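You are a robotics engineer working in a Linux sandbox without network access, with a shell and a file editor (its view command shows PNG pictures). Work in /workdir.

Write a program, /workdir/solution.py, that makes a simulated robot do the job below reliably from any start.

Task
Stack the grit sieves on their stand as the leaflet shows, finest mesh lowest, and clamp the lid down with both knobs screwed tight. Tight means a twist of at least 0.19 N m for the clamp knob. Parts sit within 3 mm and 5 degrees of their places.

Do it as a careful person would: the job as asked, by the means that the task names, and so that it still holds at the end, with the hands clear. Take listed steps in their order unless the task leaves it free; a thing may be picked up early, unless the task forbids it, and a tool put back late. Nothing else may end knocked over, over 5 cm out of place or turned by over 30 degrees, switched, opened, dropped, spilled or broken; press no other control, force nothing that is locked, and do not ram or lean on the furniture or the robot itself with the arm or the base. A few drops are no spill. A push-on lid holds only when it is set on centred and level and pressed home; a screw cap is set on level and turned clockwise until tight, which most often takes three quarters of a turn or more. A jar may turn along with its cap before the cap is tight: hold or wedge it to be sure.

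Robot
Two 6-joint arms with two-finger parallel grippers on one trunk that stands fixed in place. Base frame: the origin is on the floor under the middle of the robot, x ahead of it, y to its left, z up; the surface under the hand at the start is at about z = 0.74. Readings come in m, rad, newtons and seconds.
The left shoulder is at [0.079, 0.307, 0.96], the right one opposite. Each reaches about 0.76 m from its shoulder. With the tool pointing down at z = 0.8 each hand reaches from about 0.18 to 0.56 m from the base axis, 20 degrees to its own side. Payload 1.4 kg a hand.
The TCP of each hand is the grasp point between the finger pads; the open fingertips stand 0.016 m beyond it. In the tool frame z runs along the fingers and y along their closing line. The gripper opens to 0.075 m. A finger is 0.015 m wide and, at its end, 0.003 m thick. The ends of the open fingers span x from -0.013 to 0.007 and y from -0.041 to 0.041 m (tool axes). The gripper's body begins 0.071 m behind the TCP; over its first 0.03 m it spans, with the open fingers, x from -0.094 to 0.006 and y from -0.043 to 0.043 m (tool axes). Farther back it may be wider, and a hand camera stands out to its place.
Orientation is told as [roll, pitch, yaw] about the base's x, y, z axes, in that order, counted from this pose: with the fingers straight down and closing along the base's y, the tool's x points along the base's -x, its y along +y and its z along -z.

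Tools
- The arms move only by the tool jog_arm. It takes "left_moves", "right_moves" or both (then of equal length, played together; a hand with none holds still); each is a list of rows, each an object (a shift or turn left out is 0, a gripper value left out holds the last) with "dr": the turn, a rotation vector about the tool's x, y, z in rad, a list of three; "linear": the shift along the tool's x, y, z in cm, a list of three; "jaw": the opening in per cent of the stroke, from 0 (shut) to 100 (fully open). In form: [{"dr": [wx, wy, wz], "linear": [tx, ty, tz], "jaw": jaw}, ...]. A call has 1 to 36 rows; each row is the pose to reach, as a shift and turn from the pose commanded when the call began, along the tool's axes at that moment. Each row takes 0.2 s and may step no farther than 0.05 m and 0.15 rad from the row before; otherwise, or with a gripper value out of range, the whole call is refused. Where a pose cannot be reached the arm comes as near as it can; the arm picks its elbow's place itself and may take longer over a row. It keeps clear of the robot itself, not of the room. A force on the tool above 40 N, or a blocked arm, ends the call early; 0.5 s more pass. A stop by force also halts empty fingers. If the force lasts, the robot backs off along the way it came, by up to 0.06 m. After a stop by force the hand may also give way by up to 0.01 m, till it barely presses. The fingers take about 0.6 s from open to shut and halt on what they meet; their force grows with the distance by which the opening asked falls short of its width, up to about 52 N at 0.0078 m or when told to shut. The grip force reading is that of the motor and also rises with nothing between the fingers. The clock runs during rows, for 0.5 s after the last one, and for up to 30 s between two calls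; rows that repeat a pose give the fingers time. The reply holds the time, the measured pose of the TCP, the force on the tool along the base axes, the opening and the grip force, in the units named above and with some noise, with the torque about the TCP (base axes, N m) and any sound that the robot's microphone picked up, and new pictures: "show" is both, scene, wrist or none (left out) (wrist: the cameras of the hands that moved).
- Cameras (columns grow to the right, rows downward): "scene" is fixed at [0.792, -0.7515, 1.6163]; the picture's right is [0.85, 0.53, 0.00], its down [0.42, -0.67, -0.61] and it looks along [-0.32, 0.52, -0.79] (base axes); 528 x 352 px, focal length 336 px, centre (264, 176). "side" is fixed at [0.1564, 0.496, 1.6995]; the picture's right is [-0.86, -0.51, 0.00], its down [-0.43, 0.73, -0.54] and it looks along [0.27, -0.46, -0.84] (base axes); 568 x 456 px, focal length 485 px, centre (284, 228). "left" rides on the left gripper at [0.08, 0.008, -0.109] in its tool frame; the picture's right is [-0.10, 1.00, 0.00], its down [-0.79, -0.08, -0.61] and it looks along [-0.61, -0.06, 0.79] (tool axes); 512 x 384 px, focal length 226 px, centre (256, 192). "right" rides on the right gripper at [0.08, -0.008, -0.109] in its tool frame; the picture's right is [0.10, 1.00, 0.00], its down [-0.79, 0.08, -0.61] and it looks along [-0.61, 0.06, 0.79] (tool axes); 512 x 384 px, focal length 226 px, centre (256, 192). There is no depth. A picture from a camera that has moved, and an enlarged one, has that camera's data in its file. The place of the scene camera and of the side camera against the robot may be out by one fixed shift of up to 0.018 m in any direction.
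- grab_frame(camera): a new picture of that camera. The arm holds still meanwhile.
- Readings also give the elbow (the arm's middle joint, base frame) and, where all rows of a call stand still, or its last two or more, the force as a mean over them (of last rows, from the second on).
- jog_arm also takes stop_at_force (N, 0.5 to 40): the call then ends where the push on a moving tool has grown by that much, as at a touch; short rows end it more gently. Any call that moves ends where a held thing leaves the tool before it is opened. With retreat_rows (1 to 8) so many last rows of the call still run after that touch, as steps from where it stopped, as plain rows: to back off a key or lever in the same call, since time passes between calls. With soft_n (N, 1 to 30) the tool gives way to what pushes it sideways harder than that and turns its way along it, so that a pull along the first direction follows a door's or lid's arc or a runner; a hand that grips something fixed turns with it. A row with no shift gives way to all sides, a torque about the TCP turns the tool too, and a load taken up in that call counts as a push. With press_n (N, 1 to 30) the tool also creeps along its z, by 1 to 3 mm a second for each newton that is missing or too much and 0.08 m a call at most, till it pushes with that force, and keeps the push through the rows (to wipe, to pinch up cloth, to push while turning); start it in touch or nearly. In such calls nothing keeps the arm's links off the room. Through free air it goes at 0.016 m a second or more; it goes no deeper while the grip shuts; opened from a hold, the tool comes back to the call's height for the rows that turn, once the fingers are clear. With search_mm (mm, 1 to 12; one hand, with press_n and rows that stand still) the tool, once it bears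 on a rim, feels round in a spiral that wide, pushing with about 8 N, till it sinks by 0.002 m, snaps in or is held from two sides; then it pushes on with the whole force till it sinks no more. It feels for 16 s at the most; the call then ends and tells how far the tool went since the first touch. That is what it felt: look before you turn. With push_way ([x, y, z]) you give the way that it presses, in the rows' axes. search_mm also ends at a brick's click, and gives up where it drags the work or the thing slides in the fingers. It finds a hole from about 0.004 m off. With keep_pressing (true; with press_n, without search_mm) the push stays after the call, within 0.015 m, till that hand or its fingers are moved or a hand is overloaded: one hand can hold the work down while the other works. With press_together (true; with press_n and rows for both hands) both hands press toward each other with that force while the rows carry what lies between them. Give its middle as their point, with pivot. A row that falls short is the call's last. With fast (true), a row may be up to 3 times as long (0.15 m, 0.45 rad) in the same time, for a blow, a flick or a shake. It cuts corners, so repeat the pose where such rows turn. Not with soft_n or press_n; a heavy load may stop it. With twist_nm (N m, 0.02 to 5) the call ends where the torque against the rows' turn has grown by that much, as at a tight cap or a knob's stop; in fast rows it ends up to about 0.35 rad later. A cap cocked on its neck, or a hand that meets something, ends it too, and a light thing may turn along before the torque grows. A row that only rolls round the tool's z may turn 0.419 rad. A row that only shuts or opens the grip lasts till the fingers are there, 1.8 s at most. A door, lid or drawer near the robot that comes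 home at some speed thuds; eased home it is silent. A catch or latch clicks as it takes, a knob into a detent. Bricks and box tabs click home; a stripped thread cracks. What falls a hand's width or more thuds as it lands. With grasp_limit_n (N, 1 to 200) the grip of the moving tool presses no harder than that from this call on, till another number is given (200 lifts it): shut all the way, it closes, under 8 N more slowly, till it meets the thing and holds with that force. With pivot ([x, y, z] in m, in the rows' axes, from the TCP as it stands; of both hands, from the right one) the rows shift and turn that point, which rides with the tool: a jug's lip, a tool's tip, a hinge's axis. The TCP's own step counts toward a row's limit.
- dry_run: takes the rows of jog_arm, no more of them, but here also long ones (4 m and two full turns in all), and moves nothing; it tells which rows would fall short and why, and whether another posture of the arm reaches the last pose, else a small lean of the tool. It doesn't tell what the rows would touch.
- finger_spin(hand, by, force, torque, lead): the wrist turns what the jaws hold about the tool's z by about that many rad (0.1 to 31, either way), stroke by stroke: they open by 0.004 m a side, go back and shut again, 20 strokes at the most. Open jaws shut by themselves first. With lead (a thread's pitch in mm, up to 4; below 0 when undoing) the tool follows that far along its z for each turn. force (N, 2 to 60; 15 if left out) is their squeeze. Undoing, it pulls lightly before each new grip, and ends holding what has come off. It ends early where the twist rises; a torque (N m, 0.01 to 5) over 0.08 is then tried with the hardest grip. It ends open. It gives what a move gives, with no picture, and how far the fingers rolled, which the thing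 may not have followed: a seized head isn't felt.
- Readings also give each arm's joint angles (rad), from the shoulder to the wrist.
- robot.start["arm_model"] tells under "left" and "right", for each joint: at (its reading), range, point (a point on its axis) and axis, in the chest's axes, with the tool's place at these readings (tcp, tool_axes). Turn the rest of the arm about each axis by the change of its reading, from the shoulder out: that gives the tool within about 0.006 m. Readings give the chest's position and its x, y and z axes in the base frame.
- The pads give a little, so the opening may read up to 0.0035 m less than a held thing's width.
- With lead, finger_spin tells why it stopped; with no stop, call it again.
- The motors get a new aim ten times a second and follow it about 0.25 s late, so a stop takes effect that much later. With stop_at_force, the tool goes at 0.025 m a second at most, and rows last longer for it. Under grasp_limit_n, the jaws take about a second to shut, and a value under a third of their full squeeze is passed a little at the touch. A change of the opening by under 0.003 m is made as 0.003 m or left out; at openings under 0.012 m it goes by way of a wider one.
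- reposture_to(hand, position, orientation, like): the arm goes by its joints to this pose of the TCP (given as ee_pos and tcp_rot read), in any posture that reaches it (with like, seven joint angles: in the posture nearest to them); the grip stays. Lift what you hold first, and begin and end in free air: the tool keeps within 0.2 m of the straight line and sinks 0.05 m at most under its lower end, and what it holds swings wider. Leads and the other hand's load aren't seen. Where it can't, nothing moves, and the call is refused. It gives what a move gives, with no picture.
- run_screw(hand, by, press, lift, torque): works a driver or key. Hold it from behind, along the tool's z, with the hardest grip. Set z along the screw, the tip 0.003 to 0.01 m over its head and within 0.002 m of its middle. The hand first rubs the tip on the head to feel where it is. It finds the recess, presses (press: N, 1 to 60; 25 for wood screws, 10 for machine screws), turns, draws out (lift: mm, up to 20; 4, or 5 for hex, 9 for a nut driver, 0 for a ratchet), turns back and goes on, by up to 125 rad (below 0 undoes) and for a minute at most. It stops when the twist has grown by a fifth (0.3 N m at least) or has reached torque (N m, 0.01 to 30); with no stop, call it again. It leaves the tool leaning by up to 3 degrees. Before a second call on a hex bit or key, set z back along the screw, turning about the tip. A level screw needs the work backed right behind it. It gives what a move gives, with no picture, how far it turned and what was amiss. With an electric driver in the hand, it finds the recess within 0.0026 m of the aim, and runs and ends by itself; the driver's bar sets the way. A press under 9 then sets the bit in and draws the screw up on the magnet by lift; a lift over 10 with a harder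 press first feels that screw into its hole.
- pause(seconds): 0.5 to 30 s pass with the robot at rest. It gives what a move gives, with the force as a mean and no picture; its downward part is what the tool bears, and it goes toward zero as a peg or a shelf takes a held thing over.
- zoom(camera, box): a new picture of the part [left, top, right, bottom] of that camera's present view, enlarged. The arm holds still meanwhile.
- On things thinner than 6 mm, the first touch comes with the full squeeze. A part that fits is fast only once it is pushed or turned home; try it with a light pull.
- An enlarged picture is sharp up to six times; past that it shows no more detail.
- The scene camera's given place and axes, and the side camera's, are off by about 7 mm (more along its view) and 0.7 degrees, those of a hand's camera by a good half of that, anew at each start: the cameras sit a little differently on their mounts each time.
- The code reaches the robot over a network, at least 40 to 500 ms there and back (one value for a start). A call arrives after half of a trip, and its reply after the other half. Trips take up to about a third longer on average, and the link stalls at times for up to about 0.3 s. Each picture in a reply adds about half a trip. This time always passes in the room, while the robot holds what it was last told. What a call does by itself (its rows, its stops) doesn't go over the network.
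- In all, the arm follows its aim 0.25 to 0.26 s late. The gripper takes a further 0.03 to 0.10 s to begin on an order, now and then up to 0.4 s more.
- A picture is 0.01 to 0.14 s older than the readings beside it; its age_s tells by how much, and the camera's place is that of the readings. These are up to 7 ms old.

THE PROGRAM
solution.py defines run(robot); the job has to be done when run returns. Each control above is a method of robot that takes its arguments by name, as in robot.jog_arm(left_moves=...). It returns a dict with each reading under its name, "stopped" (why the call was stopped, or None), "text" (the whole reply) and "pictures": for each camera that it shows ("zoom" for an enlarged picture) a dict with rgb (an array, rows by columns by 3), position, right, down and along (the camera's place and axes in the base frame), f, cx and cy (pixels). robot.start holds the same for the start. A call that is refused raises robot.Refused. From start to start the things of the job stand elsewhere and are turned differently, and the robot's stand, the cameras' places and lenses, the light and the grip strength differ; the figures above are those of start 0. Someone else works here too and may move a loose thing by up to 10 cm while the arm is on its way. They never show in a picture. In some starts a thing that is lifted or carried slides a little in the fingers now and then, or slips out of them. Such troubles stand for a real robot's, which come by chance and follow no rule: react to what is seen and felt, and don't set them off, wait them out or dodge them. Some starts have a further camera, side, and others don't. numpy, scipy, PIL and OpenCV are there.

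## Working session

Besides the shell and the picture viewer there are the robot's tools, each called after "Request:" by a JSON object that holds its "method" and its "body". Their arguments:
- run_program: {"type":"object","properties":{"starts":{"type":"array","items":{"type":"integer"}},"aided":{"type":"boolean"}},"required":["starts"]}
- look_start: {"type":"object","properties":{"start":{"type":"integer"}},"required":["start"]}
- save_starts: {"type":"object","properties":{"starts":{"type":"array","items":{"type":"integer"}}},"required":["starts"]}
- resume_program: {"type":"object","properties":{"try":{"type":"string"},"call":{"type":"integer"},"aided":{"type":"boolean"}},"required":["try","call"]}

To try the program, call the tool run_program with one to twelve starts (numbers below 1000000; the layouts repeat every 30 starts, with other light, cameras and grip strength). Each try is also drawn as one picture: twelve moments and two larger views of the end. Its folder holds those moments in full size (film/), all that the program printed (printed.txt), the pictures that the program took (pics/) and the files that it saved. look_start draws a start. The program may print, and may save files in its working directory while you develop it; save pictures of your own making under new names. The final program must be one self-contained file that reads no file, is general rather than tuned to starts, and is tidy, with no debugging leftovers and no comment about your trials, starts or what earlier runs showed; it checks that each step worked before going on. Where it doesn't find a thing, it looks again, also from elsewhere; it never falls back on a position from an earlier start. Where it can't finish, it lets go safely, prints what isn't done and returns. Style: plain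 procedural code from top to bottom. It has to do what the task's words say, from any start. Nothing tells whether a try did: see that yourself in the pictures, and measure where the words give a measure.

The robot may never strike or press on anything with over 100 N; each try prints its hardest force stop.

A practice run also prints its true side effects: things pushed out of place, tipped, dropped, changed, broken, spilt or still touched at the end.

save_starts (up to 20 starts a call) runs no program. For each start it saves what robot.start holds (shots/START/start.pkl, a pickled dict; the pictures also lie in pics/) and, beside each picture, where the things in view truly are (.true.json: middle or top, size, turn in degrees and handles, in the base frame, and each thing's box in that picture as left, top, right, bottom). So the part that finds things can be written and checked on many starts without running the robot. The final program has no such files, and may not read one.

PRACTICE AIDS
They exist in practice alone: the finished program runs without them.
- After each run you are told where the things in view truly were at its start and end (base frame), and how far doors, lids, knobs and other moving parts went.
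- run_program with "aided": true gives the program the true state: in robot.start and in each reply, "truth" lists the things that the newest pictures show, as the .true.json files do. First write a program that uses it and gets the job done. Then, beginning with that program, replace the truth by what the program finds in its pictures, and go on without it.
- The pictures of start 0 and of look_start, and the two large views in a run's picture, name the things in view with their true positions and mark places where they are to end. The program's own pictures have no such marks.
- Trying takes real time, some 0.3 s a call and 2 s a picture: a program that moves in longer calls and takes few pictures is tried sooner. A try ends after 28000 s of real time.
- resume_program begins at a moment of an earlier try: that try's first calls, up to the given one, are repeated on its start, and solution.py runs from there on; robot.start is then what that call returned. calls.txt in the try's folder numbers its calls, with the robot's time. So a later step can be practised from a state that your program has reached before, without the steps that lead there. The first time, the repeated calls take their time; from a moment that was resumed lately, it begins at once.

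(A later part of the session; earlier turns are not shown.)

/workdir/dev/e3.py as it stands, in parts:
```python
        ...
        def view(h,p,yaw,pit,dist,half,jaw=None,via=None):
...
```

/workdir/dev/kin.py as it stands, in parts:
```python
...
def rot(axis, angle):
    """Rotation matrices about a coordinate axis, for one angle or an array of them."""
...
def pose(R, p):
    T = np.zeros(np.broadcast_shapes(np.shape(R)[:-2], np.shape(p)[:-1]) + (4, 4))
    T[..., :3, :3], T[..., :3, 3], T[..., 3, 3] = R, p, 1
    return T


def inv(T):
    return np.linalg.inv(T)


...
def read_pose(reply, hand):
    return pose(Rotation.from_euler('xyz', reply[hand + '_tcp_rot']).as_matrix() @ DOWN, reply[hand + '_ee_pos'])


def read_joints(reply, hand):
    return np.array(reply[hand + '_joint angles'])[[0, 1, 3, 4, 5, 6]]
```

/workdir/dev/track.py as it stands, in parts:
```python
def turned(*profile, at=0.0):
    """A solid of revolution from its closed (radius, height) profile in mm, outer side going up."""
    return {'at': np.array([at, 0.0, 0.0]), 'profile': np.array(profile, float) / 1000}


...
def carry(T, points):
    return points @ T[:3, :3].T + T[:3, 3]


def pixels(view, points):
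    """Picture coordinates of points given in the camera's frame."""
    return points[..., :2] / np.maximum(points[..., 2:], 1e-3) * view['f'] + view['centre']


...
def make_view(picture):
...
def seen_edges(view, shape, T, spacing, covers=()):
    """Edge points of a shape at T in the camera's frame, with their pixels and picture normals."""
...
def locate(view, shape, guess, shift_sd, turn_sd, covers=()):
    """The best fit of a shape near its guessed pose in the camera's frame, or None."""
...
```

```bash
cd /workdir; cat dev/plan.py dev/track.py dev/shapes.py
```

```text
FINGER_BALLS = np.array([(x, 0.8 * r, z, r) for z, r, xs in (
    (0.012, 0.004, (-0.007, 0.002)), (0.001, 0.006, (-0.023, -0.011, 0.0)),
    (-0.013, 0.008, (-0.041, -0.028, -0.015, -0.002)), (-0.03, 0.011, (-0.062, -0.043, -0.024, -0.005)),
    (-0.05, 0.016, (-0.081, -0.057, -0.033, -0.009))) for x in xs])
HAND_BALLS = np.array([(x, y, -0.07, 0.018) for x in (-0.08, -0.056, -0.032, -0.008) for y in (-0.03, 0, 0.03)]
                      + [(-0.044, 0, z, 0.034) for z in (-0.1, -0.125, -0.15, -0.172)] + [(-0.078, 0, -0.095, 0.022)]
                      + [(x, 0, -0.113, 0.011) for x in (0, 0.02, 0.04, 0.06)] + [(0.082, 0, -0.111, 0.022)])
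LINK_BALLS = (np.array([(0, 0, z, 0.05) for z in (0.1, 0.18, 0.26)]),
              np.array([(-0.06, 0, z, 0.042) for z in (0.03, 0.08, 0.125, 0.165, 0.205, 0.245)]),
              np.array([(-0.06, 0, 0.074, 0.038), (-0.05, 0, 0.035, 0.038)]))


def block(x, y, top, radius, half=(0, 0), yaw=0.0, bottom=0.0):
    """An upright obstacle with a rounded-rectangle footprint."""
    return x, y, yaw, half[0], half[1], radius, (top + bottom) / 2, (top - bottom) / 2


def tool_balls(opening, load=()):
    finger = FINGER_BALLS + [0, opening / 2, 0, 0]
    return np.vstack([finger, finger * [1, -1, 1, 1], HAND_BALLS, np.reshape(load, (-1, 4))])


def body(hand, q, balls):
    """Centres and radii of the balls that cover the arm, tool first."""
    frames = links(hand, q)
    sets = list(zip(frames[3:] + frames[:3], (balls,) + LINK_BALLS))
    centres = [b[:, :3] @ np.swapaxes(T[..., :3, :3], -1, -2) + T[..., None, :3, 3] for T, b in sets]
    return np.concatenate(centres, -2), np.concatenate([b[:, 3] for _, b in sets])


def gaps(centres, radii, blocks):
    """Each ball's distance to the nearest block."""
    centres = centres.astype(np.float32)
    x, y, z = (np.ascontiguousarray(centres[..., i]) for i in range(3))
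    best = np.full(x.shape, 1.0, np.float32)
    for bx, by, yaw, hx, hy, radius, bz, hz in np.array(blocks, np.float32).reshape(-1, 8):
        u, v = x - bx, y - by
        if hx or hy:
            c, s = np.cos(yaw), np.sin(yaw)
            u, v = np.maximum(abs(c * u + s * v) - hx, 0), np.maximum(abs(c * v - s * u) - hy, 0)
        side, up = np.maximum(np.sqrt(u * u + v * v) - radius, 0), np.maximum(abs(z - bz) - hz, 0)
        best = np.minimum(best, side * side + up * up)
    return np.sqrt(best) - radii


def route(start, goal, room, wanted):
    """Joint waypoints from start to goal with `room(q)` of `wanted` or more, less near a tight end."""
    scale = np.array([0.5, 0.45, 0.35, 0.25, 0.2, 0.12])
    ends = np.minimum(room(np.array([start, goal])), wanted) - 0.002

    def free_share(a, b):
        n = int(np.linalg.norm((b - a) * scale) / 0.008) + 2
        q = a + np.outer(np.arange(1, n + 1) / n, b - a)
        need = np.minimum.reduce([end + 0.15 * np.maximum(np.linalg.norm((q - tip) * scale, axis=1) - 0.02, 0)
                                  for end, tip in zip(ends, (start, goal))] + [np.full(n, wanted)])
        bad = np.flatnonzero(room(q) < need)
        return bad[0] / n if len(bad) else 1.0

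    def grow(tree, target):
        near = int(np.argmin(np.linalg.norm((np.array([q for q, _ in tree]) - target) * scale, axis=1)))
        share = free_share(tree[near][0], target)
        if share > 0:
            tree.append((tree[near][0] + share * (target - tree[near][0]), near))
        return share

    def branch(tree):
        at, path = len(tree) - 1, []
        while at is not None:
            q, at = tree[at]
            path.append(q)
        return path

    if free_share(start, goal) == 1:
        return [start, goal]
    rng = np.random.default_rng(0)
    trees = [(start, None)], [(goal, None)]
    for turn in range(1500):
        mine, other = trees[turn % 2], trees[1 - turn % 2]
        centre = mine[rng.integers(len(mine))][0] if rng.random() < 0.6 else start + rng.random() * (goal - start)
        target = np.clip(centre + rng.normal(size=6) * rng.choice([0.02, 0.05, 0.1]) / scale, Q_LOW + 0.1, Q_HIGH - 0.1)
        if grow(mine, target) > 0 and grow(other, mine[-1][0]) == 1:
            path = branch(trees[0])[::-1] + branch(trees[1])[1:]
            for _ in range(80):
                i, j = np.sort(rng.integers(len(path) - 1, size=2))
                a, b = (path[k] + rng.random() * (path[k + 1] - path[k]) for k in (i, j))
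                if i < j and free_share(a, b) == 1:
                    path = path[:i + 1] + [a, b] + path[j + 1:]
            return path
    return None
def turned(*profile, at=0.0):
    """A solid of revolution from its closed (radius, height) profile in mm, outer side going up."""
    return {'at': np.array([at, 0.0, 0.0]), 'profile': np.array(profile, float) / 1000}


def ring_shape(height, *inside):
    return {'turned': [turned((38.5, 0), (38.5, 6), (42, 6), (42, height), (40.3, height), (39.1, height - 1.2), *inside)]}


def blocked(shape, points, eye):
    """Which of the points the shape hides from the eye (all in the shape's frame)."""
    ray = eye - points
    ray /= np.linalg.norm(ray, axis=1)[:, None]
    hit = np.zeros(len(points), bool)
    with np.errstate(all='ignore'):
        for solid in shape['turned']:
            p, profile = points - solid['at'], solid['profile']
            a, b, c = (ray[:, :2] ** 2).sum(1), (p[:, :2] * ray[:, :2]).sum(1), (p[:, :2] ** 2).sum(1)
            for (r0, z0), (r1, z1) in zip(profile, np.roll(profile, -1, 0)):
                if z0 == z1:
                    t = (z0 - p[:, 2]) / ray[:, 2]
                    r = np.sqrt(a * t * t + 2 * b * t + c)
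                    hit |= (t > 4e-4) & (r > min(r0, r1)) & (r < max(r0, r1))
                elif r0 or r1:
                    k = (r1 - r0) / (z1 - z0)
                    m, n = r0 + k * (p[:, 2] - z0), k * ray[:, 2]
                    qa, qb, qc = a - n * n, b - m * n, c - m * m
                    root = np.sqrt(qb * qb - qa * qc)
                    for t in ((-qb - root) / qa, (-qb + root) / qa):
                        z = p[:, 2] + t * ray[:, 2]
                        hit |= (t > 4e-4) & (z > min(z0, z1)) & (z < max(z0, z1))
        if 'box' in shape:
            t = (shape['box'][:, None] - points) / ray
            enter, leave = t.min(0).max(1), t.max(0).min(1)
            hit |= (leave > np.maximum(enter, 0) + 4e-4)
    return hit


def outline(shape, eye, spacing):
    """Points and directions of the edges of a shape that are seen from the eye."""
    points, ways = [], []

    def add_line(a, b):
        n = max(2, int(np.linalg.norm(b - a) / spacing))
        points.append(a + np.outer((np.arange(n) + 0.5) / n, b - a))
        ways.append(np.tile((b - a) / np.linalg.norm(b - a), (n, 1)))

    for solid in shape['turned']:
        profile, e = solid['profile'], eye - solid['at']
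        for (r, z), (r1, z1) in zip(profile, np.roll(profile, -1, 0)):
            if r > 0:
                n = max(12, int(2 * np.pi * r / spacing))
                a = (np.arange(n) + 0.5) * 2 * np.pi / n
                points.append(solid['at'] + np.c_[r * np.cos(a), r * np.sin(a), np.full(n, z)])
                ways.append(np.c_[-np.sin(a), np.cos(a), np.zeros(n)])
            if r == r1 and z1 > z and 0 < r < np.hypot(*e[:2]) and not solid.get('hole'):
                for side in (-1, 1):
                    a = np.arctan2(e[1], e[0]) + side * np.arccos(r / np.hypot(*e[:2]))
                    foot = solid['at'] + [r * np.cos(a), r * np.sin(a), z]
                    add_line(foot, foot + [0, 0, z1 - z])
    for a, b in shape.get('lines', ()):
        add_line(a, b)
    points, ways = np.vstack(points), np.vstack(ways)
    seen = ~blocked(shape, points, eye)
    return points[seen], ways[seen]


def carry(T, points):
    return points @ T[:3, :3].T + T[:3, 3]


def pixels(view, points):
    """Picture coordinates of points given in the camera's frame."""
    return points[..., :2] / np.maximum(points[..., 2:], 1e-3) * view['f'] + view['centre']


def sample(image, uv):
    uv = uv.astype(np.float32)
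    return cv2.remap(image, uv[..., 0], uv[..., 1], cv2.INTER_LINEAR, borderMode=cv2.BORDER_CONSTANT)


def make_view(picture):
    rgb = np.asarray(picture['rgb'])
    smooth = cv2.GaussianBlur(np.log(rgb.astype(np.float32) + 25), (0, 0), 0.7)
    gx, gy = (cv2.Scharr(smooth, cv2.CV_32F, i, 1 - i) / 32 for i in (1, 0))
    xx, yy, xy = (gx * gx).sum(2), (gy * gy).sum(2), (gx * gy).sum(2)
    grain = float(np.clip(np.sqrt(np.percentile(xx + yy, 35)), 0.003, 0.02))
    size = np.sqrt(xx + yy)
    angle = 0.5 * np.arctan2(2 * xy, xx - yy)
    grid = np.dstack(np.meshgrid(np.arange(rgb.shape[1]), np.arange(rgb.shape[0])))
    step = np.dstack([np.cos(angle), np.sin(angle)])
    crest = (size >= sample(size, grid + step)) & (size >= sample(size, grid - step))
    field = np.dstack([xx - yy, 2 * xy]) * (crest / (xx + yy + (5 * grain) ** 2))[..., None]
    return {'rgb': rgb, 'f': picture['f'], 'centre': np.array([picture['cx'], picture['cy']]) - 0.5,
            'gx': gx, 'gy': gy, 'grain': grain, 'field': field.astype(np.float32),
            'free': np.ones(rgb.shape[:2], np.float32)}


def seen_edges(view, shape, T, spacing, covers=()):
    """Edge points of a shape at T in the camera's frame, with their pixels and picture normals."""
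    eye = inv(T)[:3, 3]
    points, ways = outline(shape, eye, spacing * np.linalg.norm(eye) / view['f'])
    total = len(points)
    points, ways = carry(T, points), ways @ T[:3, :3].T
    uv = pixels(view, points)
    keep = (points[:, 2] > 0.03) & (sample(view['free'], uv[None])[0] > 0.99)
    for cover, place in covers:
        keep &= ~blocked(cover, carry(inv(place), points), inv(place)[:3, 3])
    along = pixels(view, points + 1e-4 * ways) - uv
    normals = along[:, ::-1] * [1, -1] / np.maximum(np.linalg.norm(along, axis=1), 1e-9)[:, None]
    return points[keep], uv[keep], normals[keep], keep.sum() / max(total, 1)


def sweep(view, shape, T, shifts, blur, covers=()):
    """How well the shape's edges match the picture for each shift of T."""
    points, _, normals, share = seen_edges(view, shape, T, 5, covers)
    if len(points) < 12:
        return np.zeros(len(shifts))
    pick = np.linspace(0, len(points) - 1, min(len(points), 160)).astype(int)
    points, normals = points[pick], normals[pick]
    if blur not in view:
        view[blur] = cv2.GaussianBlur(view['field'] * view['free'][..., None], (0, 0), blur) * (2.5 * blur)
    found = sample(view[blur], pixels(view, points[None] + shifts[:, None]))
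    fit = found[..., 0] * (normals[:, 0] ** 2 - normals[:, 1] ** 2) + found[..., 1] * 2 * normals[:, 0] * normals[:, 1]
    return np.clip(fit, -0.3, 0.9).mean(1)


def crests(view, uv, normals, reach):
    """Offsets and strengths of the picture's edges across each model edge."""
    steps = np.arange(-reach, reach + 0.1, 0.5)
    line = uv[:, None] + normals[:, None] * steps[None, :, None]
    along = normals[:, None, ::-1] * [1, -1]
    gx, gy = (sum(sample(view[g], line + k * along) for k in (-1.5, 0, 1.5)) / 3 for g in ('gx', 'gy'))
    nx, ny = normals[:, 0, None, None], normals[:, 1, None, None]
    across, aslant = np.linalg.norm(gx * nx + gy * ny, axis=2), np.linalg.norm(gx * ny - gy * nx, axis=2)
    a, b, c = across[:, :-2], across[:, 1:-1], across[:, 2:]
    around = (np.roll(across, 5, 1) + np.roll(across, -5, 1))[:, 1:-1] / 2
    power = np.maximum(b - 1.5 * aslant[:, 1:-1] - 0.4 * np.minimum(around, b), 0)
    strength = ((b > a) & (b >= c)) * power ** 2 / (power ** 2 + (2.5 * view['grain']) ** 2)
    offset = steps[1:-1] + 0.25 * np.clip((a - c) / np.minimum(a - 2 * b + c, -1e-9), -2, 2)
    best = np.argsort(-strength, axis=1)[:, :6]
    return np.take_along_axis(offset, best, 1), np.take_along_axis(strength, best, 1)


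def nudged(T, step, pivot):
    turn = expm(step[3:])
    return pose(turn @ T[:3, :3], pivot + turn @ (T[:3, 3] - pivot) + step[:3])


def refine(view, shape, start, guess, shift_sd, turn_sd, covers=()):
    """Pull the shape's edges onto the picture's; `guess` with its spreads is the prior."""
    T, middle = start, shape['middle']
    prior = np.diag([shift_sd ** -2.0] * 3 + [turn_sd ** -2.0] * 3)
    for reach, widths, tries in ((9, (1.2, 0.9, 0.7), 60), (4, (0.8, 0.6, 0.5, 0.5), 1)):
        points, uv, normals, share = seen_edges(view, shape, T, 4, covers)
        if len(points) < 12:
            return None
        offset, strength = crests(view, uv, normals, reach)
        pivot = carry(T, middle)
        slope = np.c_[normals, -(normals * points[:, :2]).sum(1) / points[:, 2]] * view['f'] / points[:, 2:]
        J = np.c_[slope, np.cross(points - pivot, slope)]
        bias = np.r_[pivot - carry(guess, middle), logm(T[:3, :3] @ guess[:3, :3].T)]
        weight = min(1.0, 60 / len(J))
        spread = np.linalg.cholesky(np.linalg.inv(J.T @ J / len(J) / 1.3 ** 2 + prior))
        steps = np.random.default_rng(1).normal(size=(tries, 6)) @ spread.T
        steps[0] = 0
        for i, width in enumerate(np.repeat(widths, 3)):
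            miss = offset[None] - (steps @ J.T)[..., None]
            vote = strength * np.exp(-0.5 * (miss / width) ** 2)
            score = vote.max(2).mean(1)
            if i in (3, 6):
                keep = np.argsort(-score + 0.004 * (((bias + steps) @ prior) * (bias + steps)).sum(1))[:8]
                steps, miss, vote = steps[keep], miss[keep], vote[keep]
            vote *= weight / width ** 2 / (vote.sum(2, keepdims=True) + 0.15)
            info = (J.T[None] * vote.sum(2)[:, None]) @ J
            pull = (vote * miss).sum(2) @ J - (bias + steps) @ prior
            steps = steps + np.linalg.solve(info + prior, pull[..., None])[..., 0]
        merit = score - 0.004 * (((bias + steps) @ prior) * (bias + steps)).sum(1)
        best = np.argmax(merit)
        T = nudged(T, steps[best], pivot)
    return {'T': T, 'score': score[best], 'merit': merit[best], 'info': info[best], 'share': share, 'points': len(J)}


def locate(view, shape, guess, shift_sd, turn_sd, covers=()):
    """The best fit of a shape near its guessed pose in the camera's frame, or None."""
    middle = carry(guess, shape['middle'])
    far = np.linalg.norm(middle)
    pixel = far / view['f']
    reach = 2.5 * shift_sd
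    step = max(2 * pixel, reach / 14)
    ray = middle / far
    right = np.cross([0, 1, 0], ray) / np.linalg.norm(np.cross([0, 1, 0], ray))
    deep_step = max(step * far / shape['radius'] * 0.8, reach / 4)
    wide, deep = (np.arange(-int(reach / s), int(reach / s) + 1) * s for s in (step, deep_step))
    grid = np.stack(np.meshgrid(wide, wide, deep, indexing='ij'), -1)
    shifts = grid.reshape(-1, 3) @ np.array([right, np.cross(ray, right), ray])
    match = sweep(view, shape, guess, shifts, round(max(1.3, 0.7 * step / pixel), 1), covers).reshape(grid.shape[:3])
    tops = np.flatnonzero((match == ndimage.maximum_filter(match, 3)) & (match > 0.6 * match.max()))
    fits = [refine(view, shape, pose(guess[:3, :3], guess[:3, 3] + shifts[i]), guess, shift_sd, turn_sd, covers)
            for i in tops[np.argsort(-match.ravel()[tops])[:3]]]
    return max((fit for fit in fits if fit), key=lambda fit: fit['merit'], default=None)
def box_lines(x, y, z0, z1):
    corners = np.array([(x, y), (-x, y), (-x, -y), (x, -y)])
    return [(np.r_[a, z], np.r_[b, z]) for z in (z0, z1) for a, b in zip(corners, np.roll(corners, 1, 0))]

PX=0.075
def build_shapes(g):
    def ring(h,*inside): return {'turned': [turned((g['rs'], 0), (g['rs'], g['hs']), (42, g['hs']), (42, h), (g['rf'], h), (g['ri'], h - g['ch']), *inside)]}
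    S={'frame':ring(36,(g['ri'],g['lz']),(g['lr'],g['lz']),(g['lr'],g['lz2']),(g['rs2'],g['lz2']),(g['rs2'],0)),
    'collar':ring(44,(g['ri'],g['cz']),(g['rs2'],g['cz']),(g['rs2'],0)),
    'pan':{'turned': [turned((0,0),(g['rs'], 0), (g['rs'], g['ps']), (42, g['ps']), (42, 34), (g['rf'], 34), (g['ri'], 34 - g['ch']), (g['ri'],g['pz']),(0,g['pz']))]},
    'insert':{'turned':[turned((g['io'],0),(g['io'],g['ih']),(g['ii'],g['ih']),(g['ii'],0)),turned((0,g['pb']),(g['pr'],g['pb']),(g['pr'],24-g['pc']),(g['pr']-g['pc'],24),(0,24))]},
    'lid':{'turned':[turned((0,0),(g['rs'],0),(g['rs'],g['ls']),(42,g['ls']),(42,g['lt']-g['lc']),(42-g['lc'],g['lt']),(g['kr'],g['lt']),(g['kr'],30-g['kc']),(g['kr']-g['kc'],30),(0,30))]},
    'knob':{'turned':[turned((g['nb'],0),(g['nb'],g['nz']),(g['nr'],g['nz']),(g['nr'],15),(g['nh'],15),(g['nh'],0))]},
    'bar':{'turned':[turned((g['bh'],12),(0,12),at=x*g['bx']/1000) for x in (-1,1)],'lines':box_lines(0.095,0.012,0,0.012),'box':np.array([[-0.095,-0.012,0],[0.095,0.012,0.012]])},
    'stand':{'turned':[turned((g['so'],g['sb']),(g['so'],g['sh']),(g['si']+g['sc'],g['sh']),(g['si'],g['sh']-g['sc']),(g['si'],g['sb']))]+[turned((0,g['sb']),(g['tr'],g['sb']),(g['tr'],g['tz']),(g['ur'],g['tz']),(g['ur'],246-g['uc']),(g['ur']-g['uc'],246),(0,246),at=x*g['bx']/1000) for x in (-1,1)],'box':np.array([[-0.1,-0.06,0],[0.1,0.06,g['sb']/1000]])}}
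    for n,z,r in (('frame',.03,.042),('collar',.038,.042),('pan',.03,.042),('insert',.012,.038),('lid',.012,.042),('knob',.012,.013),('bar',.012,.07),('stand',.05,.08)):
        S[n]['middle']=np.array([0,0,z]);S[n]['radius']=r
    return S
G0=dict(rs=38.5,hs=6,rf=40.3,ri=39.1,ch=1.2,lz=8,lr=33,lz2=6,rs2=36,cz=8,ps=4,pz=5,io=38.5,ih=14,ii=35,pb=3,pr=7,pc=1,ls=6,lt=10,lc=1,kr=12,kc=1,nb=8,nz=4,nr=12.8,nh=4.2,bh=4.8,bx=75,so=43,si=39.2,sc=1,sb=12,sh=16,tr=7,tz=216,ur=4,uc=1)
```

```bash
cd /workdir; cat dev/e4.py dev/geo.py dev/mont.py; ls runs/006_start0 | head -30
```

```text
import pickle
LOG=[]
def call(robot,name,**kw):
    r=getattr(robot,name)(**kw); LOG.append((name,kw,r)); return r
def run(robot):
    r=robot.start; LOG.append(('start',{},r))
    rng=np.random.default_rng(1)
    blocks=[block(0.03,0,0.9,0,(0.12,0.44),bottom=0.83),block(0.72,0,0.9,0,(0.12,1)),block(0.78,0,1.02,0,(0.12,1))]
    things=[t for t in r['truth'] if 'leaf' not in t['name'] and 'eche' not in t['name']]
    for t in things:
        x,y,_=t['centre']
        if t['name']=='sieve stand':
            a=np.radians(t['yaw'])
            blocks+=[block(x+k*np.cos(a),y+k*np.sin(a),0.986,0.008) for k in(-.078,.078)]
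    try:
      for h in HANDS:
        o='left' if h=='right' else 'right'
        oc,orad=body(o,read_joints(r,o),tool_balls(0.075))
        B=blocks+[block(c[0],c[1],c[2]+rr,rr,bottom=c[2]-rr) for c,rr in zip(oc[34::3],orad[34::3]+0.01)]
        def room(q):
            c,rad=body(h,q,tool_balls(0.075))
            return np.minimum(np.minimum(gaps(c,rad,B),c[...,2]-rad-0.765).min(-1),ik(h,fk(h,q))[1])
        qs=[]
        while len(qs)<30:
            t=things[rng.integers(len(things))];p=np.array(t['centre']);p[2]=0.76
            d=p-arm_base(h);az=np.arctan2(d[1],d[0])
            R=tool_rotation(az+rng.uniform(-1.3,1.3),rng.uniform(0,0.8))
            T=pose(R,p-R@np.array([-.3,0,.95])*rng.uniform(0.2,0.36)-R@[0.08,0,-0.109])
            q,m=ik(h,T)
            if m>0.06 and room(q)>0.04: qs.append(q)
        q=read_joints(r,h)
        for k in range(31):
            if k<30: g=qs.pop(int(np.argmin([np.linalg.norm(a-q) for a in qs])))
            else: g=ik(h,pose(tool_rotation(-SIDE[h]*0.5,0.2),[0.25,-SIDE[h]*0.42,1.0]))[0]
            path=route(q,g,room,0.04)
            if path is None: print('no path');continue
            Q=[]
            for a,b in zip(path,path[1:]):
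                n=int(max(np.linalg.norm((b-a)*[.5,.45,.35,.25,.2,.05])/0.025,np.abs(b-a).sum()/0.14))+1
                Q+=[a+(b-a)*(i+1)/n for i in range(n)]
            C=read_pose(r,h)
            while Q:
                part,Q=Q[:35],Q[35:]
                Ts=fk(h,np.array(part+[part[-1]]));D=inv(C)@Ts
                r=call(robot,'jog_arm',**{h+'_moves':[{'dr':logm(d[:3,:3]).tolist(),'linear':(100*d[:3,3]).tolist(),'jaw':0} for d in D]},show='none' if Q else 'wrist')
                C=Ts[-1]
                if r['stopped']: print(r['stopped']);break
            q=read_joints(r,h)
            print(h,k,np.round(1000*(read_pose(r,h)-C)[:3,3],1),r[h+'_force'])
    finally:
        pickle.dump(LOG,open('log.pkl','wb'))
import sys; sys.path.insert(0,'/workdir/dev')
from kin import *
import pickle
from scipy import ndimage as ndi
from scipy.optimize import least_squares, minimize
np.set_printoptions(precision=4,suppress=True,linewidth=170)
def pics(run):
    L=pickle.load(open(f'/workdir/runs/{run}/log.pkl','rb'))
    out=[]
    for i,(k,kw,r) in enumerate(L):
        for n,p in r.get('pictures',{}).items():
            out.append((i,k,n,p))
    return out
def camT(p): return pose(np.array([p['right'],p['down'],p['along']]).T,p['position'])
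def proj(p,Pc): return np.stack([p['cx']-0.5+p['f']*Pc[...,0]/Pc[...,2],p['cy']-0.5+p['f']*Pc[...,1]/Pc[...,2]],-1)
def grads(p,s):
    im=cv2.GaussianBlur(np.log(p['rgb'].astype(np.float32)+15),(0,0),s)
    return cv2.Sobel(im,cv2.CV_32F,1,0,ksize=1)*s,cv2.Sobel(im,cv2.CV_32F,0,1,ksize=1)*s
def circ(r,z,n=180):
    a=np.arange(n)*2*np.pi/n
    return np.stack([r*np.cos(a),r*np.sin(a),z+0*a],1)/1000
def resp(p,G,T,r,z):
    P=circ(r,z)@T[:3,:3].T+T[:3,3]
    u=proj(p,P); t=np.roll(u,-1,0)-np.roll(u,1,0); t/=np.linalg.norm(t,axis=1)[:,None]
    x,y=u[:,0].astype(np.float32)[None],u[:,1].astype(np.float32)[None]
    gx=cv2.remap(G[0],x,y,cv2.INTER_CUBIC)[0];gy=cv2.remap(G[1],x,y,cv2.INTER_CUBIC)[0]
    g=np.linalg.norm(gx*t[:,1:]-gy*t[:,:1],axis=1)
    return g/(g+0.1)
def move(T,x): return pose(T[:3,:3]@expm([x[3]/40,x[4]/40,0]),T[:3,3]+np.array(x[:3])*[1,1,3]/1000)
def fit(p,T,circles,wide=20):
    G=grads(p,4)
    best=[]
    for dx in np.arange(-wide,wide+1,2.):
        for dy in np.arange(-wide,wide+1,2.):
          for dz in (-4,-2,0,2,4):
            x=[dx,dy,dz,0,0];best.append((-sum(resp(p,G,move(T,x),*c).mean() for c in circles),x))
    T=move(T,min(best)[1])
    for s in (4,2,1.2,0.8):
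        G=grads(p,s)
        o=minimize(lambda x:-sum(resp(p,G,move(T,x),*c).mean() for c in circles),np.zeros(5),method='Nelder-Mead',options=dict(initial_simplex=np.vstack([np.zeros(5),np.eye(5)*s*.4]),xatol=.005,fatol=1e-6))
        T=move(T,o.x)
    return T
def hough(p,T,rs,zs):
    G=grads(p,0.7)
    H=np.zeros((len(zs),len(rs)))
    for i,z in enumerate(zs):
        for j,r in enumerate(rs):
            g=resp(p,G,T,r,z); H[i,j]=np.sqrt(g).mean()
    return H
def peaks(H,rs,zs,n=10):
    m=(H==ndi.maximum_filter(H,(9,5)))
    return [(round(float(rs[j]),2),round(float(zs[i]),2),round(float(H[i,j]),3)) for i,j in sorted(zip(*np.nonzero(m)),key=lambda a:-H[a])[:n]]
def draw(p,T,circles,k=2):
    im=cv2.resize(p['rgb'][:,:,::-1],None,fx=k,fy=k,interpolation=cv2.INTER_CUBIC)
    for c in circles:
        u=proj(p,circ(*c,60)@T[:3,:3].T+T[:3,3])
        for a in (u+.5)*k-.5: cv2.circle(im,tuple(np.round(a*16).astype(int)),12,(0,255,0),-1,cv2.LINE_AA,4)
    return im
import sys,cv2,numpy as np
out=sys.argv[1];nc=int(sys.argv[2]);fs=sys.argv[3:]
ims=[cv2.imread(f) for f in fs]
H=max(i.shape[0] for i in ims);W=max(i.shape[1] for i in ims)
P=[]
for f,i in zip(fs,ims):
    c=np.zeros((H,W,3),np.uint8);c[:i.shape[0],:i.shape[1]]=i
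    cv2.putText(c,f.split('/')[-1][:-4],(4,14),0,0.45,(255,255,0),1);P.append(c)
while len(P)%nc:P.append(np.zeros((H,W,3),np.uint8))
cv2.imwrite(out,np.vstack([np.hstack(P[i:i+nc]) for i in range(0,len(P),nc)]))
calls.txt
film
film.png
log.pkl
pics
printed.txt
solution.py
```

View /workdir/start0/pics/000_scene.png

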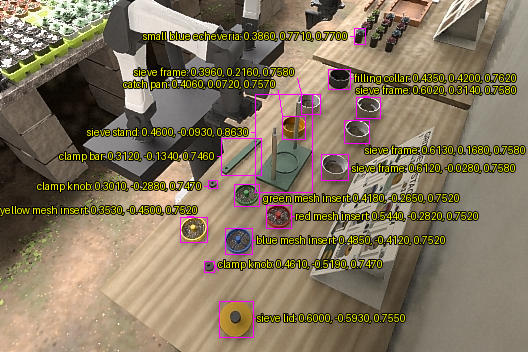

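```bash
cd /workdir; ls runs/006_start0/pics | head -8; python3 dev/mont.py /tmp/m.png 4 $(ls runs/006_start3/pics/*.png | sed -n '6,60p' | awk 'NR%4==0' | head -12); python3 -c "
import pickle
L=pickle.load(open('runs/006_start0/log.pkl','rb'))
for t in L[0][2]['truth']: print(t)
print(L[0][2].keys())
print(L[3][2]['text'])
print(L[0][2]['text'][:3000])
"
```

```text
000_left.json
000_left.png
000_right.json
000_right.png
000_scene.json
000_scene.png
000_side.json
000_side.png
{'name': 'sieve stand', 'centre': [0.46, -0.093, 0.863], 'size': [0.2, 0.12, 0.246], 'yaw': -88.0, 'tilt': 0, 'foot_top_z': [0.74, 0.986]}
{'name': 'catch pan', 'centre': [0.406, 0.072, 0.757], 'size': [0.084, 0.084, 0.034], 'yaw': -90.0, 'tilt': 0, 'foot_top_z': [0.74, 0.774]}
{'name': 'sieve frame', 'centre': [0.612, -0.028, 0.758], 'size': [0.084, 0.084, 0.036], 'yaw': -87.0, 'tilt': 0, 'foot_top_z': [0.74, 0.776]}
{'name': 'red mesh insert', 'centre': [0.544, -0.282, 0.752], 'size': [0.077, 0.077, 0.024], 'yaw': 84.0, 'tilt': 0, 'foot_top_z': [0.74, 0.764]}
{'name': 'sieve frame', 'centre': [0.613, 0.168, 0.758], 'size': [0.084, 0.084, 0.036], 'yaw': 44.0, 'tilt': 0, 'foot_top_z': [0.74, 0.776]}
{'name': 'yellow mesh insert', 'centre': [0.353, -0.45, 0.752], 'size': [0.077, 0.077, 0.024], 'yaw': 171.0, 'tilt': 0, 'foot_top_z': [0.74, 0.764]}
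{'name': 'sieve frame', 'centre': [0.602, 0.314, 0.758], 'size': [0.084, 0.084, 0.036], 'yaw': -63.0, 'tilt': 0, 'foot_top_z': [0.74, 0.776]}
{'name': 'green mesh insert', 'centre': [0.418, -0.265, 0.752], 'size': [0.077, 0.077, 0.024], 'yaw': -100.0, 'tilt': 0, 'foot_top_z': [0.74, 0.764]}
{'name': 'sieve frame', 'centre': [0.396, 0.216, 0.758], 'size': [0.084, 0.084, 0.036], 'yaw': 94.0, 'tilt': 0, 'foot_top_z': [0.74, 0.776]}
{'name': 'blue mesh insert', 'centre': [0.485, -0.412, 0.752], 'size': [0.077, 0.077, 0.024], 'yaw': -91.0, 'tilt': 0, 'foot_top_z': [0.74, 0.764]}
{'name': 'filling collar', 'centre': [0.435, 0.42, 0.762], 'size': [0.084, 0.084, 0.044], 'yaw': -5.0, 'tilt': 0, 'foot_top_z': [0.74, 0.784]}
{'name': 'sieve lid', 'centre': [0.6, -0.593, 0.755], 'size': [0.084, 0.084, 0.03], 'yaw': 14.0, 'tilt': 0, 'foot_top_z': [0.74, 0.77]}
{'name': 'clamp bar', 'centre': [0.312, -0.134, 0.746], 'size': [0.19, 0.024, 0.012], 'yaw': 83.0, 'tilt': 0, 'foot_top_z': [0.74, 0.752]}
{'name': 'clamp knob', 'centre': [0.301, -0.288, 0.747], 'size': [0.026, 0.026, 0.015], 'yaw': 163.0, 'tilt': 0, 'foot_top_z': [0.74, 0.755]}
{'name': 'clamp knob', 'centre': [0.461, -0.519, 0.747], 'size': [0.026, 0.026, 0.015], 'yaw': 54.0, 'tilt': 0, 'foot_top_z': [0.74, 0.755]}
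{'name': 'small blue echeveria', 'centre': [0.386, 0.771, 0.77], 'size': [0.04, 0.04, 0.06], 'yaw': -90.0, 'tilt': 0, 'foot_top_z': [0.74, 0.8]}
dict_keys(['stopped', 'text', 'time_s', 'left_ee_pos', 'left_tcp_rot', 'left_force', 'left_torque', 'left_grip_width', 'left_grip_force', 'left_joint angles', 'left_elbow', 'right_ee_pos', 'right_tcp_rot', 'right_force', 'right_torque', 'right_grip_width', 'right_grip_force', 'right_joint angles', 'right_elbow', 'chest position', 'chest axes', 'truth', 'pictures', 'arm_model'])
time_s: 9.4
left_ee_pos: [0.3926, 0.2167, 0.8617]
left_tcp_rot: [0.002, -0.171, -0.272]
left_force: [0.4, 0.8, 0.2]
left_torque: [-0.03, 0.01, -0.01]
left_grip_width: 0.0
left_grip_force: 40.0
left_joint angles: [0.248, 0.365, 0.0, 1.857, 0.75, 1.569, -0.024]
left_elbow: [0.1709, 0.2721, 1.2071]
right_ee_pos: [0.3258, -0.2232, 0.9787]
right_tcp_rot: [0.003, -0.002, 0.002]
right_force: [0.1, -0.1, 0.1]
right_torque: [0.01, -0.02, 0.01]
right_grip_width: 0.0751
right_grip_force: 0.0
right_joint angles: [0.241, 0.176, 0.0, 1.637, 1.326, 1.567, 0.239]
right_elbow: [0.124, -0.2839, 1.2201]
left joints allow a turn about the tool's z of: [2.094, -2.094]
chest position: [-0.0001, 0.0001, 0.9599]
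chest axes: [[1.0, 0.0, 0.0], [0.0, 1.0, 0.0], [0.0, 0.0, 1.0]]
time_s: 0.0
left_ee_pos: [0.2945, 0.4098, 0.9781]
left_tcp_rot: [0.007, -0.002, 0.002]
left_force: [-0.2, -0.2, 0.1]
left_torque: [0.0, 0.01, 0.02]
left_grip_width: 0.0751
left_grip_force: 0.2
left_joint angles: [-0.374, 0.099, 0.0, 1.728, 1.311, 1.576, -0.372]
left_elbow: [0.1031, 0.3169, 1.223]
right_ee_pos: [0.3257, -0.2232, 0.9787]
right_tcp_rot: [0.003, -0.002, 0.002]
right_force: [0.9, 0.1, -0.2]
right_torque: [-0.02, -0.01, -0.02]
right_grip_width: 0.0751
right_grip_force: 0.1
right_joint angles: [0.241, 0.176, 0.0, 1.637, 1.326, 1.567, 0.239]
right_elbow: [0.124, -0.2839, 1.2201]
chest position: [-0.0001, 0.0001, 0.9599]
chest axes: [[1.0, -0.0004, 0.0], [0.0004, 1.0, 0.0], [0.0, 0.0, 1.0]]
```

View /tmp/m.png

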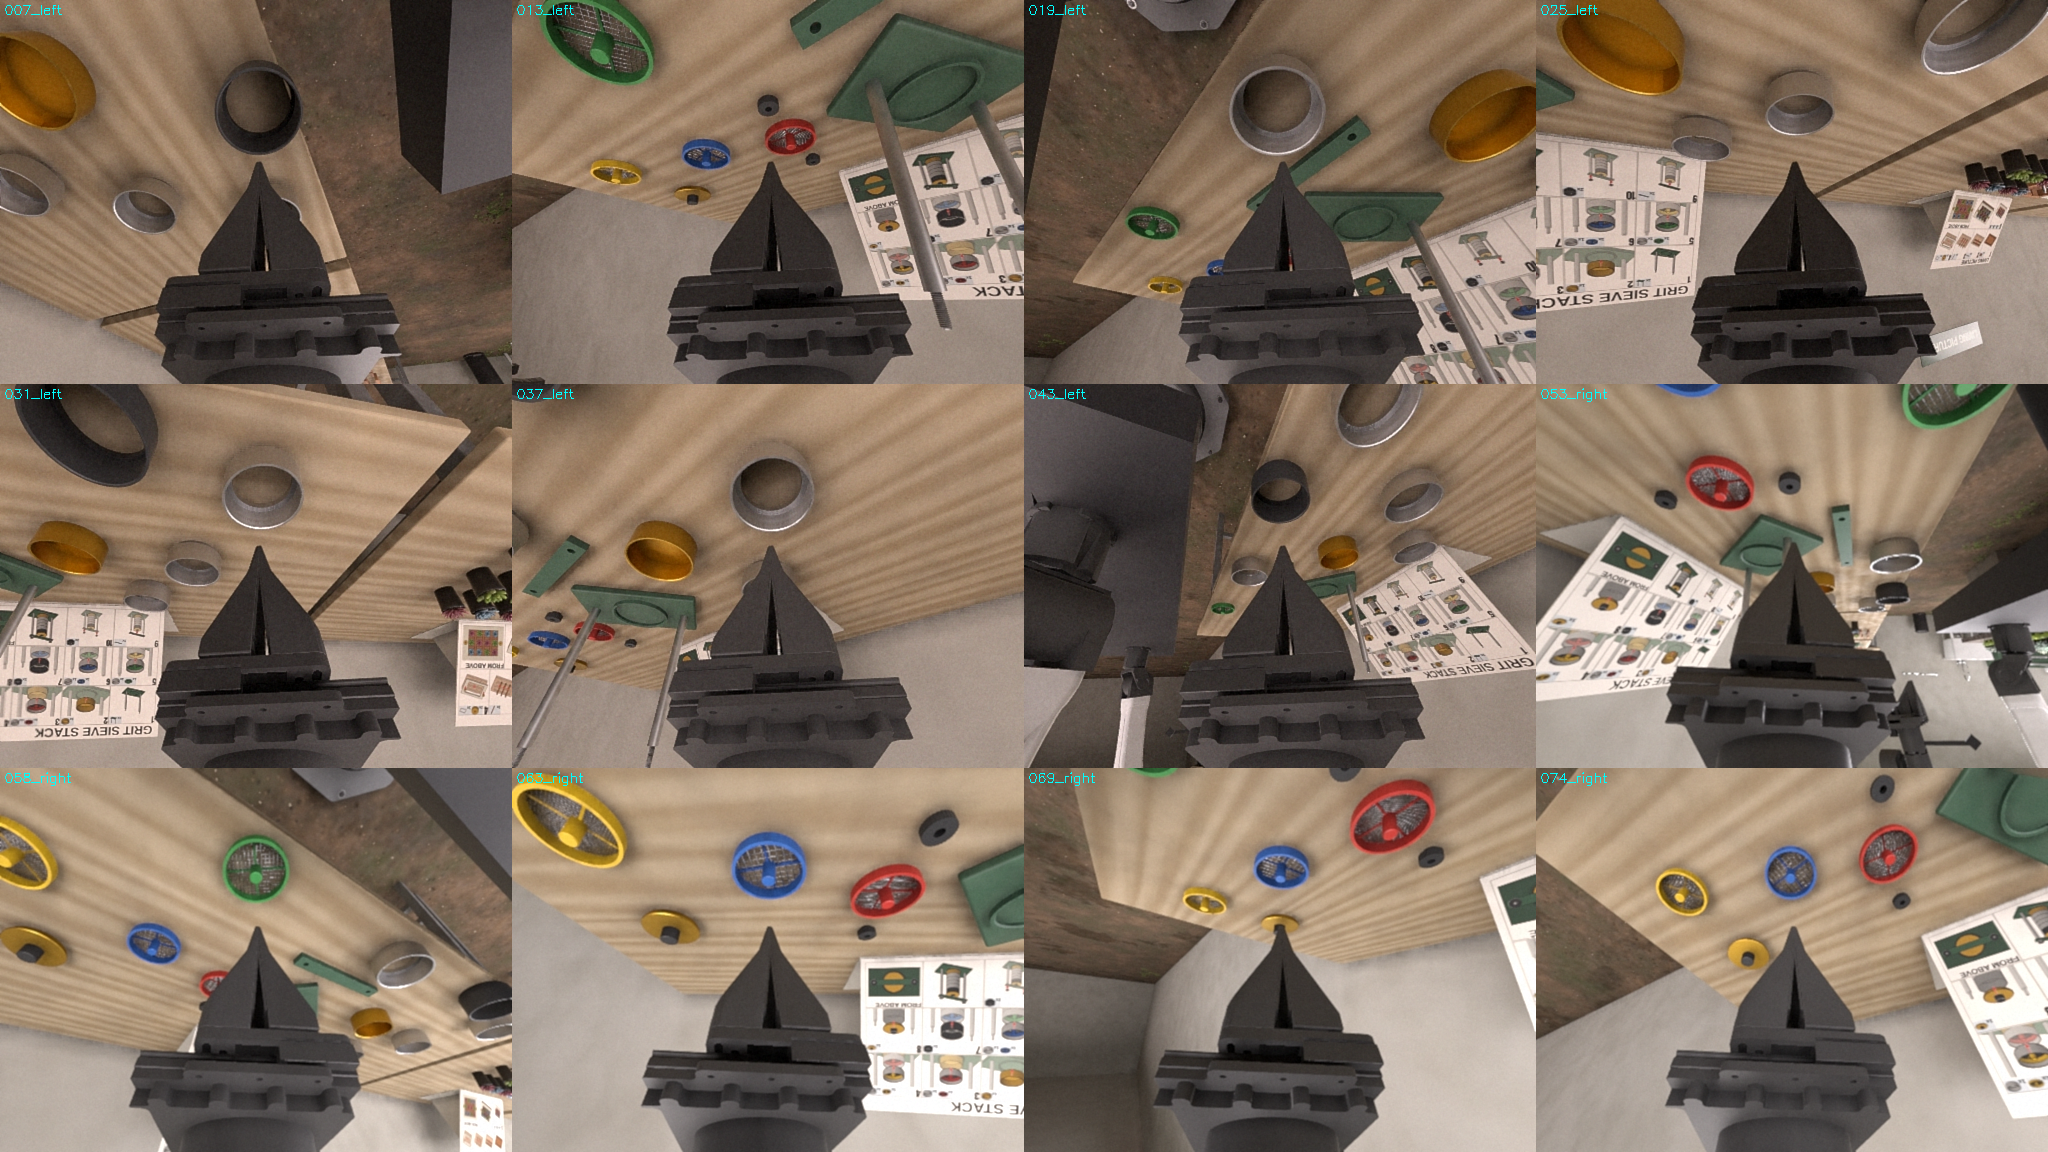

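```bash
cd /workdir/dev; cat > shapes.py <<'EOF'
def box_lines(x, y, z0, z1):
    corners = np.array([(x, y), (-x, y), (-x, -y), (x, -y)])
    return [(np.r_[a, z], np.r_[b, z]) for z in (z0, z1) for a, b in zip(corners, np.roll(corners, 1, 0))]


POST = 0.078
SPIGOT = (37.5, 0), (38.4, 1.2), (38.4, 8), (42, 8)
SHAPES = {
    'pan': {'turned': [turned((0, 0), (41, 0), (42, 1), (42, 34), (40.2, 34), (39.2, 33), (39.2, 4), (0, 4))],
            'middle': 0.03, 'radius': 0.042},
    'frame': {'turned': [turned(*SPIGOT, (42, 36), (40.2, 36), (39.2, 35), (39.2, 8), (33, 8), (33, 7.5), (35.5, 7.5), (35.5, 0))],
              'middle': 0.03, 'radius': 0.042},
    'collar': {'turned': [turned(*SPIGOT, (42, 44), (40.2, 44), (39.2, 43), (39.2, 8.2), (35.3, 8.2), (35.3, 0))],
               'middle': 0.038, 'radius': 0.042},
    'insert': {'turned': [turned((38.5, 0), (38.5, 12.5), (35, 12.5), (35, 0)), turned((0, 2), (7, 2), (7, 23), (6, 24), (0, 24))],
               'middle': 0.014, 'radius': 0.038},
    'lid': {'turned': [turned((0, 0), *SPIGOT, (42, 10.5), (41, 11.5), (13, 11.5), (13, 29), (12, 30), (0, 30))],
            'middle': 0.015, 'radius': 0.042},
    'knob': {'turned': [turned((8, 0), (8, 5), (12.8, 5), (12.8, 15), (4.2, 15), (4.2, 0))], 'middle': 0.012, 'radius': 0.013},
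    'bar': {'turned': [turned((4.75, 12), (0, 12), at=x) for x in (-POST, POST)], 'lines': box_lines(0.095, 0.012, 0, 0.012),
            'box': np.array([[-0.095, -0.012, 0], [0.095, 0.012, 0.012]]), 'middle': 0.012, 'radius': 0.07},
    'stand': {'turned': [turned((48, 16), (48, 23), (44.6, 23), (42.6, 21), (42.6, 16))]
              + [turned((0, 16), (7.5, 16), (7.5, 221), (4, 221), (4, 245), (3, 246), (0, 246), at=x) for x in (-POST, POST)],
              'box': np.array([[-0.1, -0.06, 0], [0.1, 0.06, 0.016]]), 'middle': 0.05, 'radius': 0.08}}
for s in SHAPES.values():
    s['middle'] = np.array([0, 0, s['middle']])
EOF
cat > mask.py <<'EOF'
def camera_pose(picture):
    return pose(np.array([picture['right'], picture['down'], picture['along']]).T, picture['position'])


def hide_gripper(view, tool, opening, margin=0.004):
    """Mark the gripper's own pixels as not free; `tool` is its pose in the camera's frame."""
    finger = np.array([(x, y + opening / 2, z) for z, back, thick in ((0.016, -0.011, 0.003), (0.0, -0.028, 0.007), (-0.045, -0.094, 0.025), (-0.06, -0.094, 0.025))
                       for x in (back, 0.005) for y in (0, thick)])
    rail = np.array([(x, y, z) for x in (-0.094, 0.006) for y in (-0.045, 0.045) for z in (-0.056, -0.1)])
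    pad = margin * np.vstack([np.eye(3), -np.eye(3)])
    for part in (finger, finger * [1, -1, 1], rail):
        uv = pixels(view, carry(tool, (part[:, None] + pad).reshape(-1, 3)))
        cv2.fillConvexPoly(view['free'], cv2.convexHull(np.round(uv).astype(np.int32)), 0)
EOF
cat > lib.py <<'EOF'
import sys,pickle
for _f in ('kin','plan','track','shapes','mask'):
    exec(compile(open(f'/workdir/dev/{_f}.py').read(),_f+'.py','exec'))
np.set_printoptions(precision=4,suppress=True,linewidth=170)
KIND={'sieve stand':'stand','catch pan':'pan','sieve frame':'frame','filling collar':'collar','sieve lid':'lid','clamp bar':'bar','clamp knob':'knob'}
for c in ('red','yellow','green','blue'): KIND[c+' mesh insert']='insert'
def truth_parts(tr):
    out=[]
    for t in tr:
        if t['name'] in KIND:
            out.append((KIND[t['name']],pose(rot(2,np.radians(t['yaw'])),[*t['centre'][:2],t['foot_top_z'][0]]),t['name']))
    return out
def overlay(view,items,k=2,mask=True):
    im=cv2.resize(view['rgb'][:,:,::-1],None,fx=k,fy=k,interpolation=cv2.INTER_CUBIC)
    if mask:
        cs,_=cv2.findContours(cv2.resize((view['free']<.5).astype(np.uint8),None,fx=k,fy=k),cv2.RETR_LIST,cv2.CHAIN_APPROX_NONE)
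        cv2.drawContours(im,cs,-1,(255,0,255),1)
    for shape,T,col in items:
        _,uv,_,_=seen_edges(view,shape,T,4)
        for a in (uv+.5)*k-.5: cv2.circle(im,tuple(np.round(a*16).astype(int)),12,col,-1,cv2.LINE_AA,4)
    return im
EOF
cat > a1.py <<'EOF'
from lib import *
run=sys.argv[1]
L=pickle.load(open(f'/workdir/runs/{run}/log.pkl','rb'))
parts=truth_parts(L[0][2]['truth'])
out=[]
for i,(k,kw,r) in enumerate(L[1:],1):
    for h,p in r.get('pictures',{}).items():
        v=make_view(p);C=camera_pose(p);T=read_pose(r,h)
        hide_gripper(v,inv(C)@T,r[h+'_grip_width'])
        fits=[]
        for j,(kind,P,_) in enumerate(parts):
            G=inv(C)@P;m=carry(G,SHAPES[kind]['middle']);uv=pixels(v,m)
            d=np.linalg.norm(m)
            if m[2]<0.05 or d>0.5 or not(10<uv[0]<502 and 10<uv[1]<374) or v['free'][int(uv[1]),int(uv[0])]<.5: continue
            cov=[(SHAPES[k2],inv(C)@P2) for j2,(k2,P2,_) in enumerate(parts) if j2!=j and k2=='stand']
            f=locate(v,SHAPES[kind],G,0.006+0.025*d,0.05)
            if f: f['j']=j;f['kind']=kind;fits.append(f)
        out.append(dict(i=i,hand=h,q=read_joints(r,h),T=T,C=C,fits=fits,q_prev=read_joints(L[i-1][2],h)))
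        if i%8==3: cv2.imwrite(f'/tmp/o_{run}_{i}.png',overlay(v,[(SHAPES[f['kind']],f['T'],(0,255,0) if f['score']>.35 else (0,0,255)) for f in fits],1))
pickle.dump((parts,out),open(f'/tmp/fits_{run}.pkl','wb'))
import collections
d=collections.defaultdict(list)
for o in out:
    for f in o['fits']: d[f['kind']].append(f['score'])
for k in d: print(k,len(d[k]),np.percentile(d[k],[10,50,90]))
EOF
(time python3 a1.py 006_start0; python3 a1.py 006_start5) > /tmp/a.txt 2>&1 & (python3 a1.py 006_start3; python3 a1.py 006_start9) > /tmp/b.txt 2>&1; wait; cat /tmp/a.txt /tmp/b.txt; python3 mont.py /tmp/m.png 4 /tmp/o_006_start3_*.png
```

```text
frame 65 [0.4008 0.4616 0.5378]
collar 21 [0.4948 0.5414 0.6346]
stand 16 [0.3593 0.4815 0.537 ]
pan 18 [0.4811 0.5681 0.6364]
bar 20 [0.7194 0.8088 0.8798]
knob 35 [0.6302 0.7116 0.7485]
insert 78 [0.5063 0.5601 0.633 ]
lid 10 [0.5934 0.6338 0.6537]

real	0m10.555s
user	0m9.235s
sys	0m0.347s
frame 66 [0.3771 0.4286 0.4881]
collar 20 [0.4442 0.4738 0.5731]
stand 12 [0.4305 0.5073 0.5999]
pan 7 [0.4782 0.5196 0.6327]
bar 10 [0.6632 0.7818 0.817 ]
insert 62 [0.5394 0.5775 0.7045]
lid 20 [0.64   0.6732 0.7015]
knob 35 [0.6348 0.8041 0.8423]
stand 18 [0.3658 0.424  0.5113]
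pan 24 [0.4446 0.4698 0.5763]
frame 63 [0.3529 0.3823 0.448 ]
insert 76 [0.4829 0.5419 0.5981]
bar 22 [0.5725 0.7183 0.8272]
knob 33 [0.5457 0.6931 0.7645]
collar 12 [0.4203 0.4855 0.6008]
lid 14 [0.5145 0.5721 0.6111]
stand 23 [0.4362 0.4868 0.5795]
frame 67 [0.4154 0.4881 0.539 ]
collar 17 [0.4657 0.5212 0.5817]
pan 17 [0.4597 0.5313 0.6247]
insert 49 [0.5395 0.5921 0.7164]
knob 37 [0.6279 0.7635 0.8205]
bar 22 [0.7342 0.8392 0.9274]
lid 15 [0.6164 0.6461 0.6989]
```

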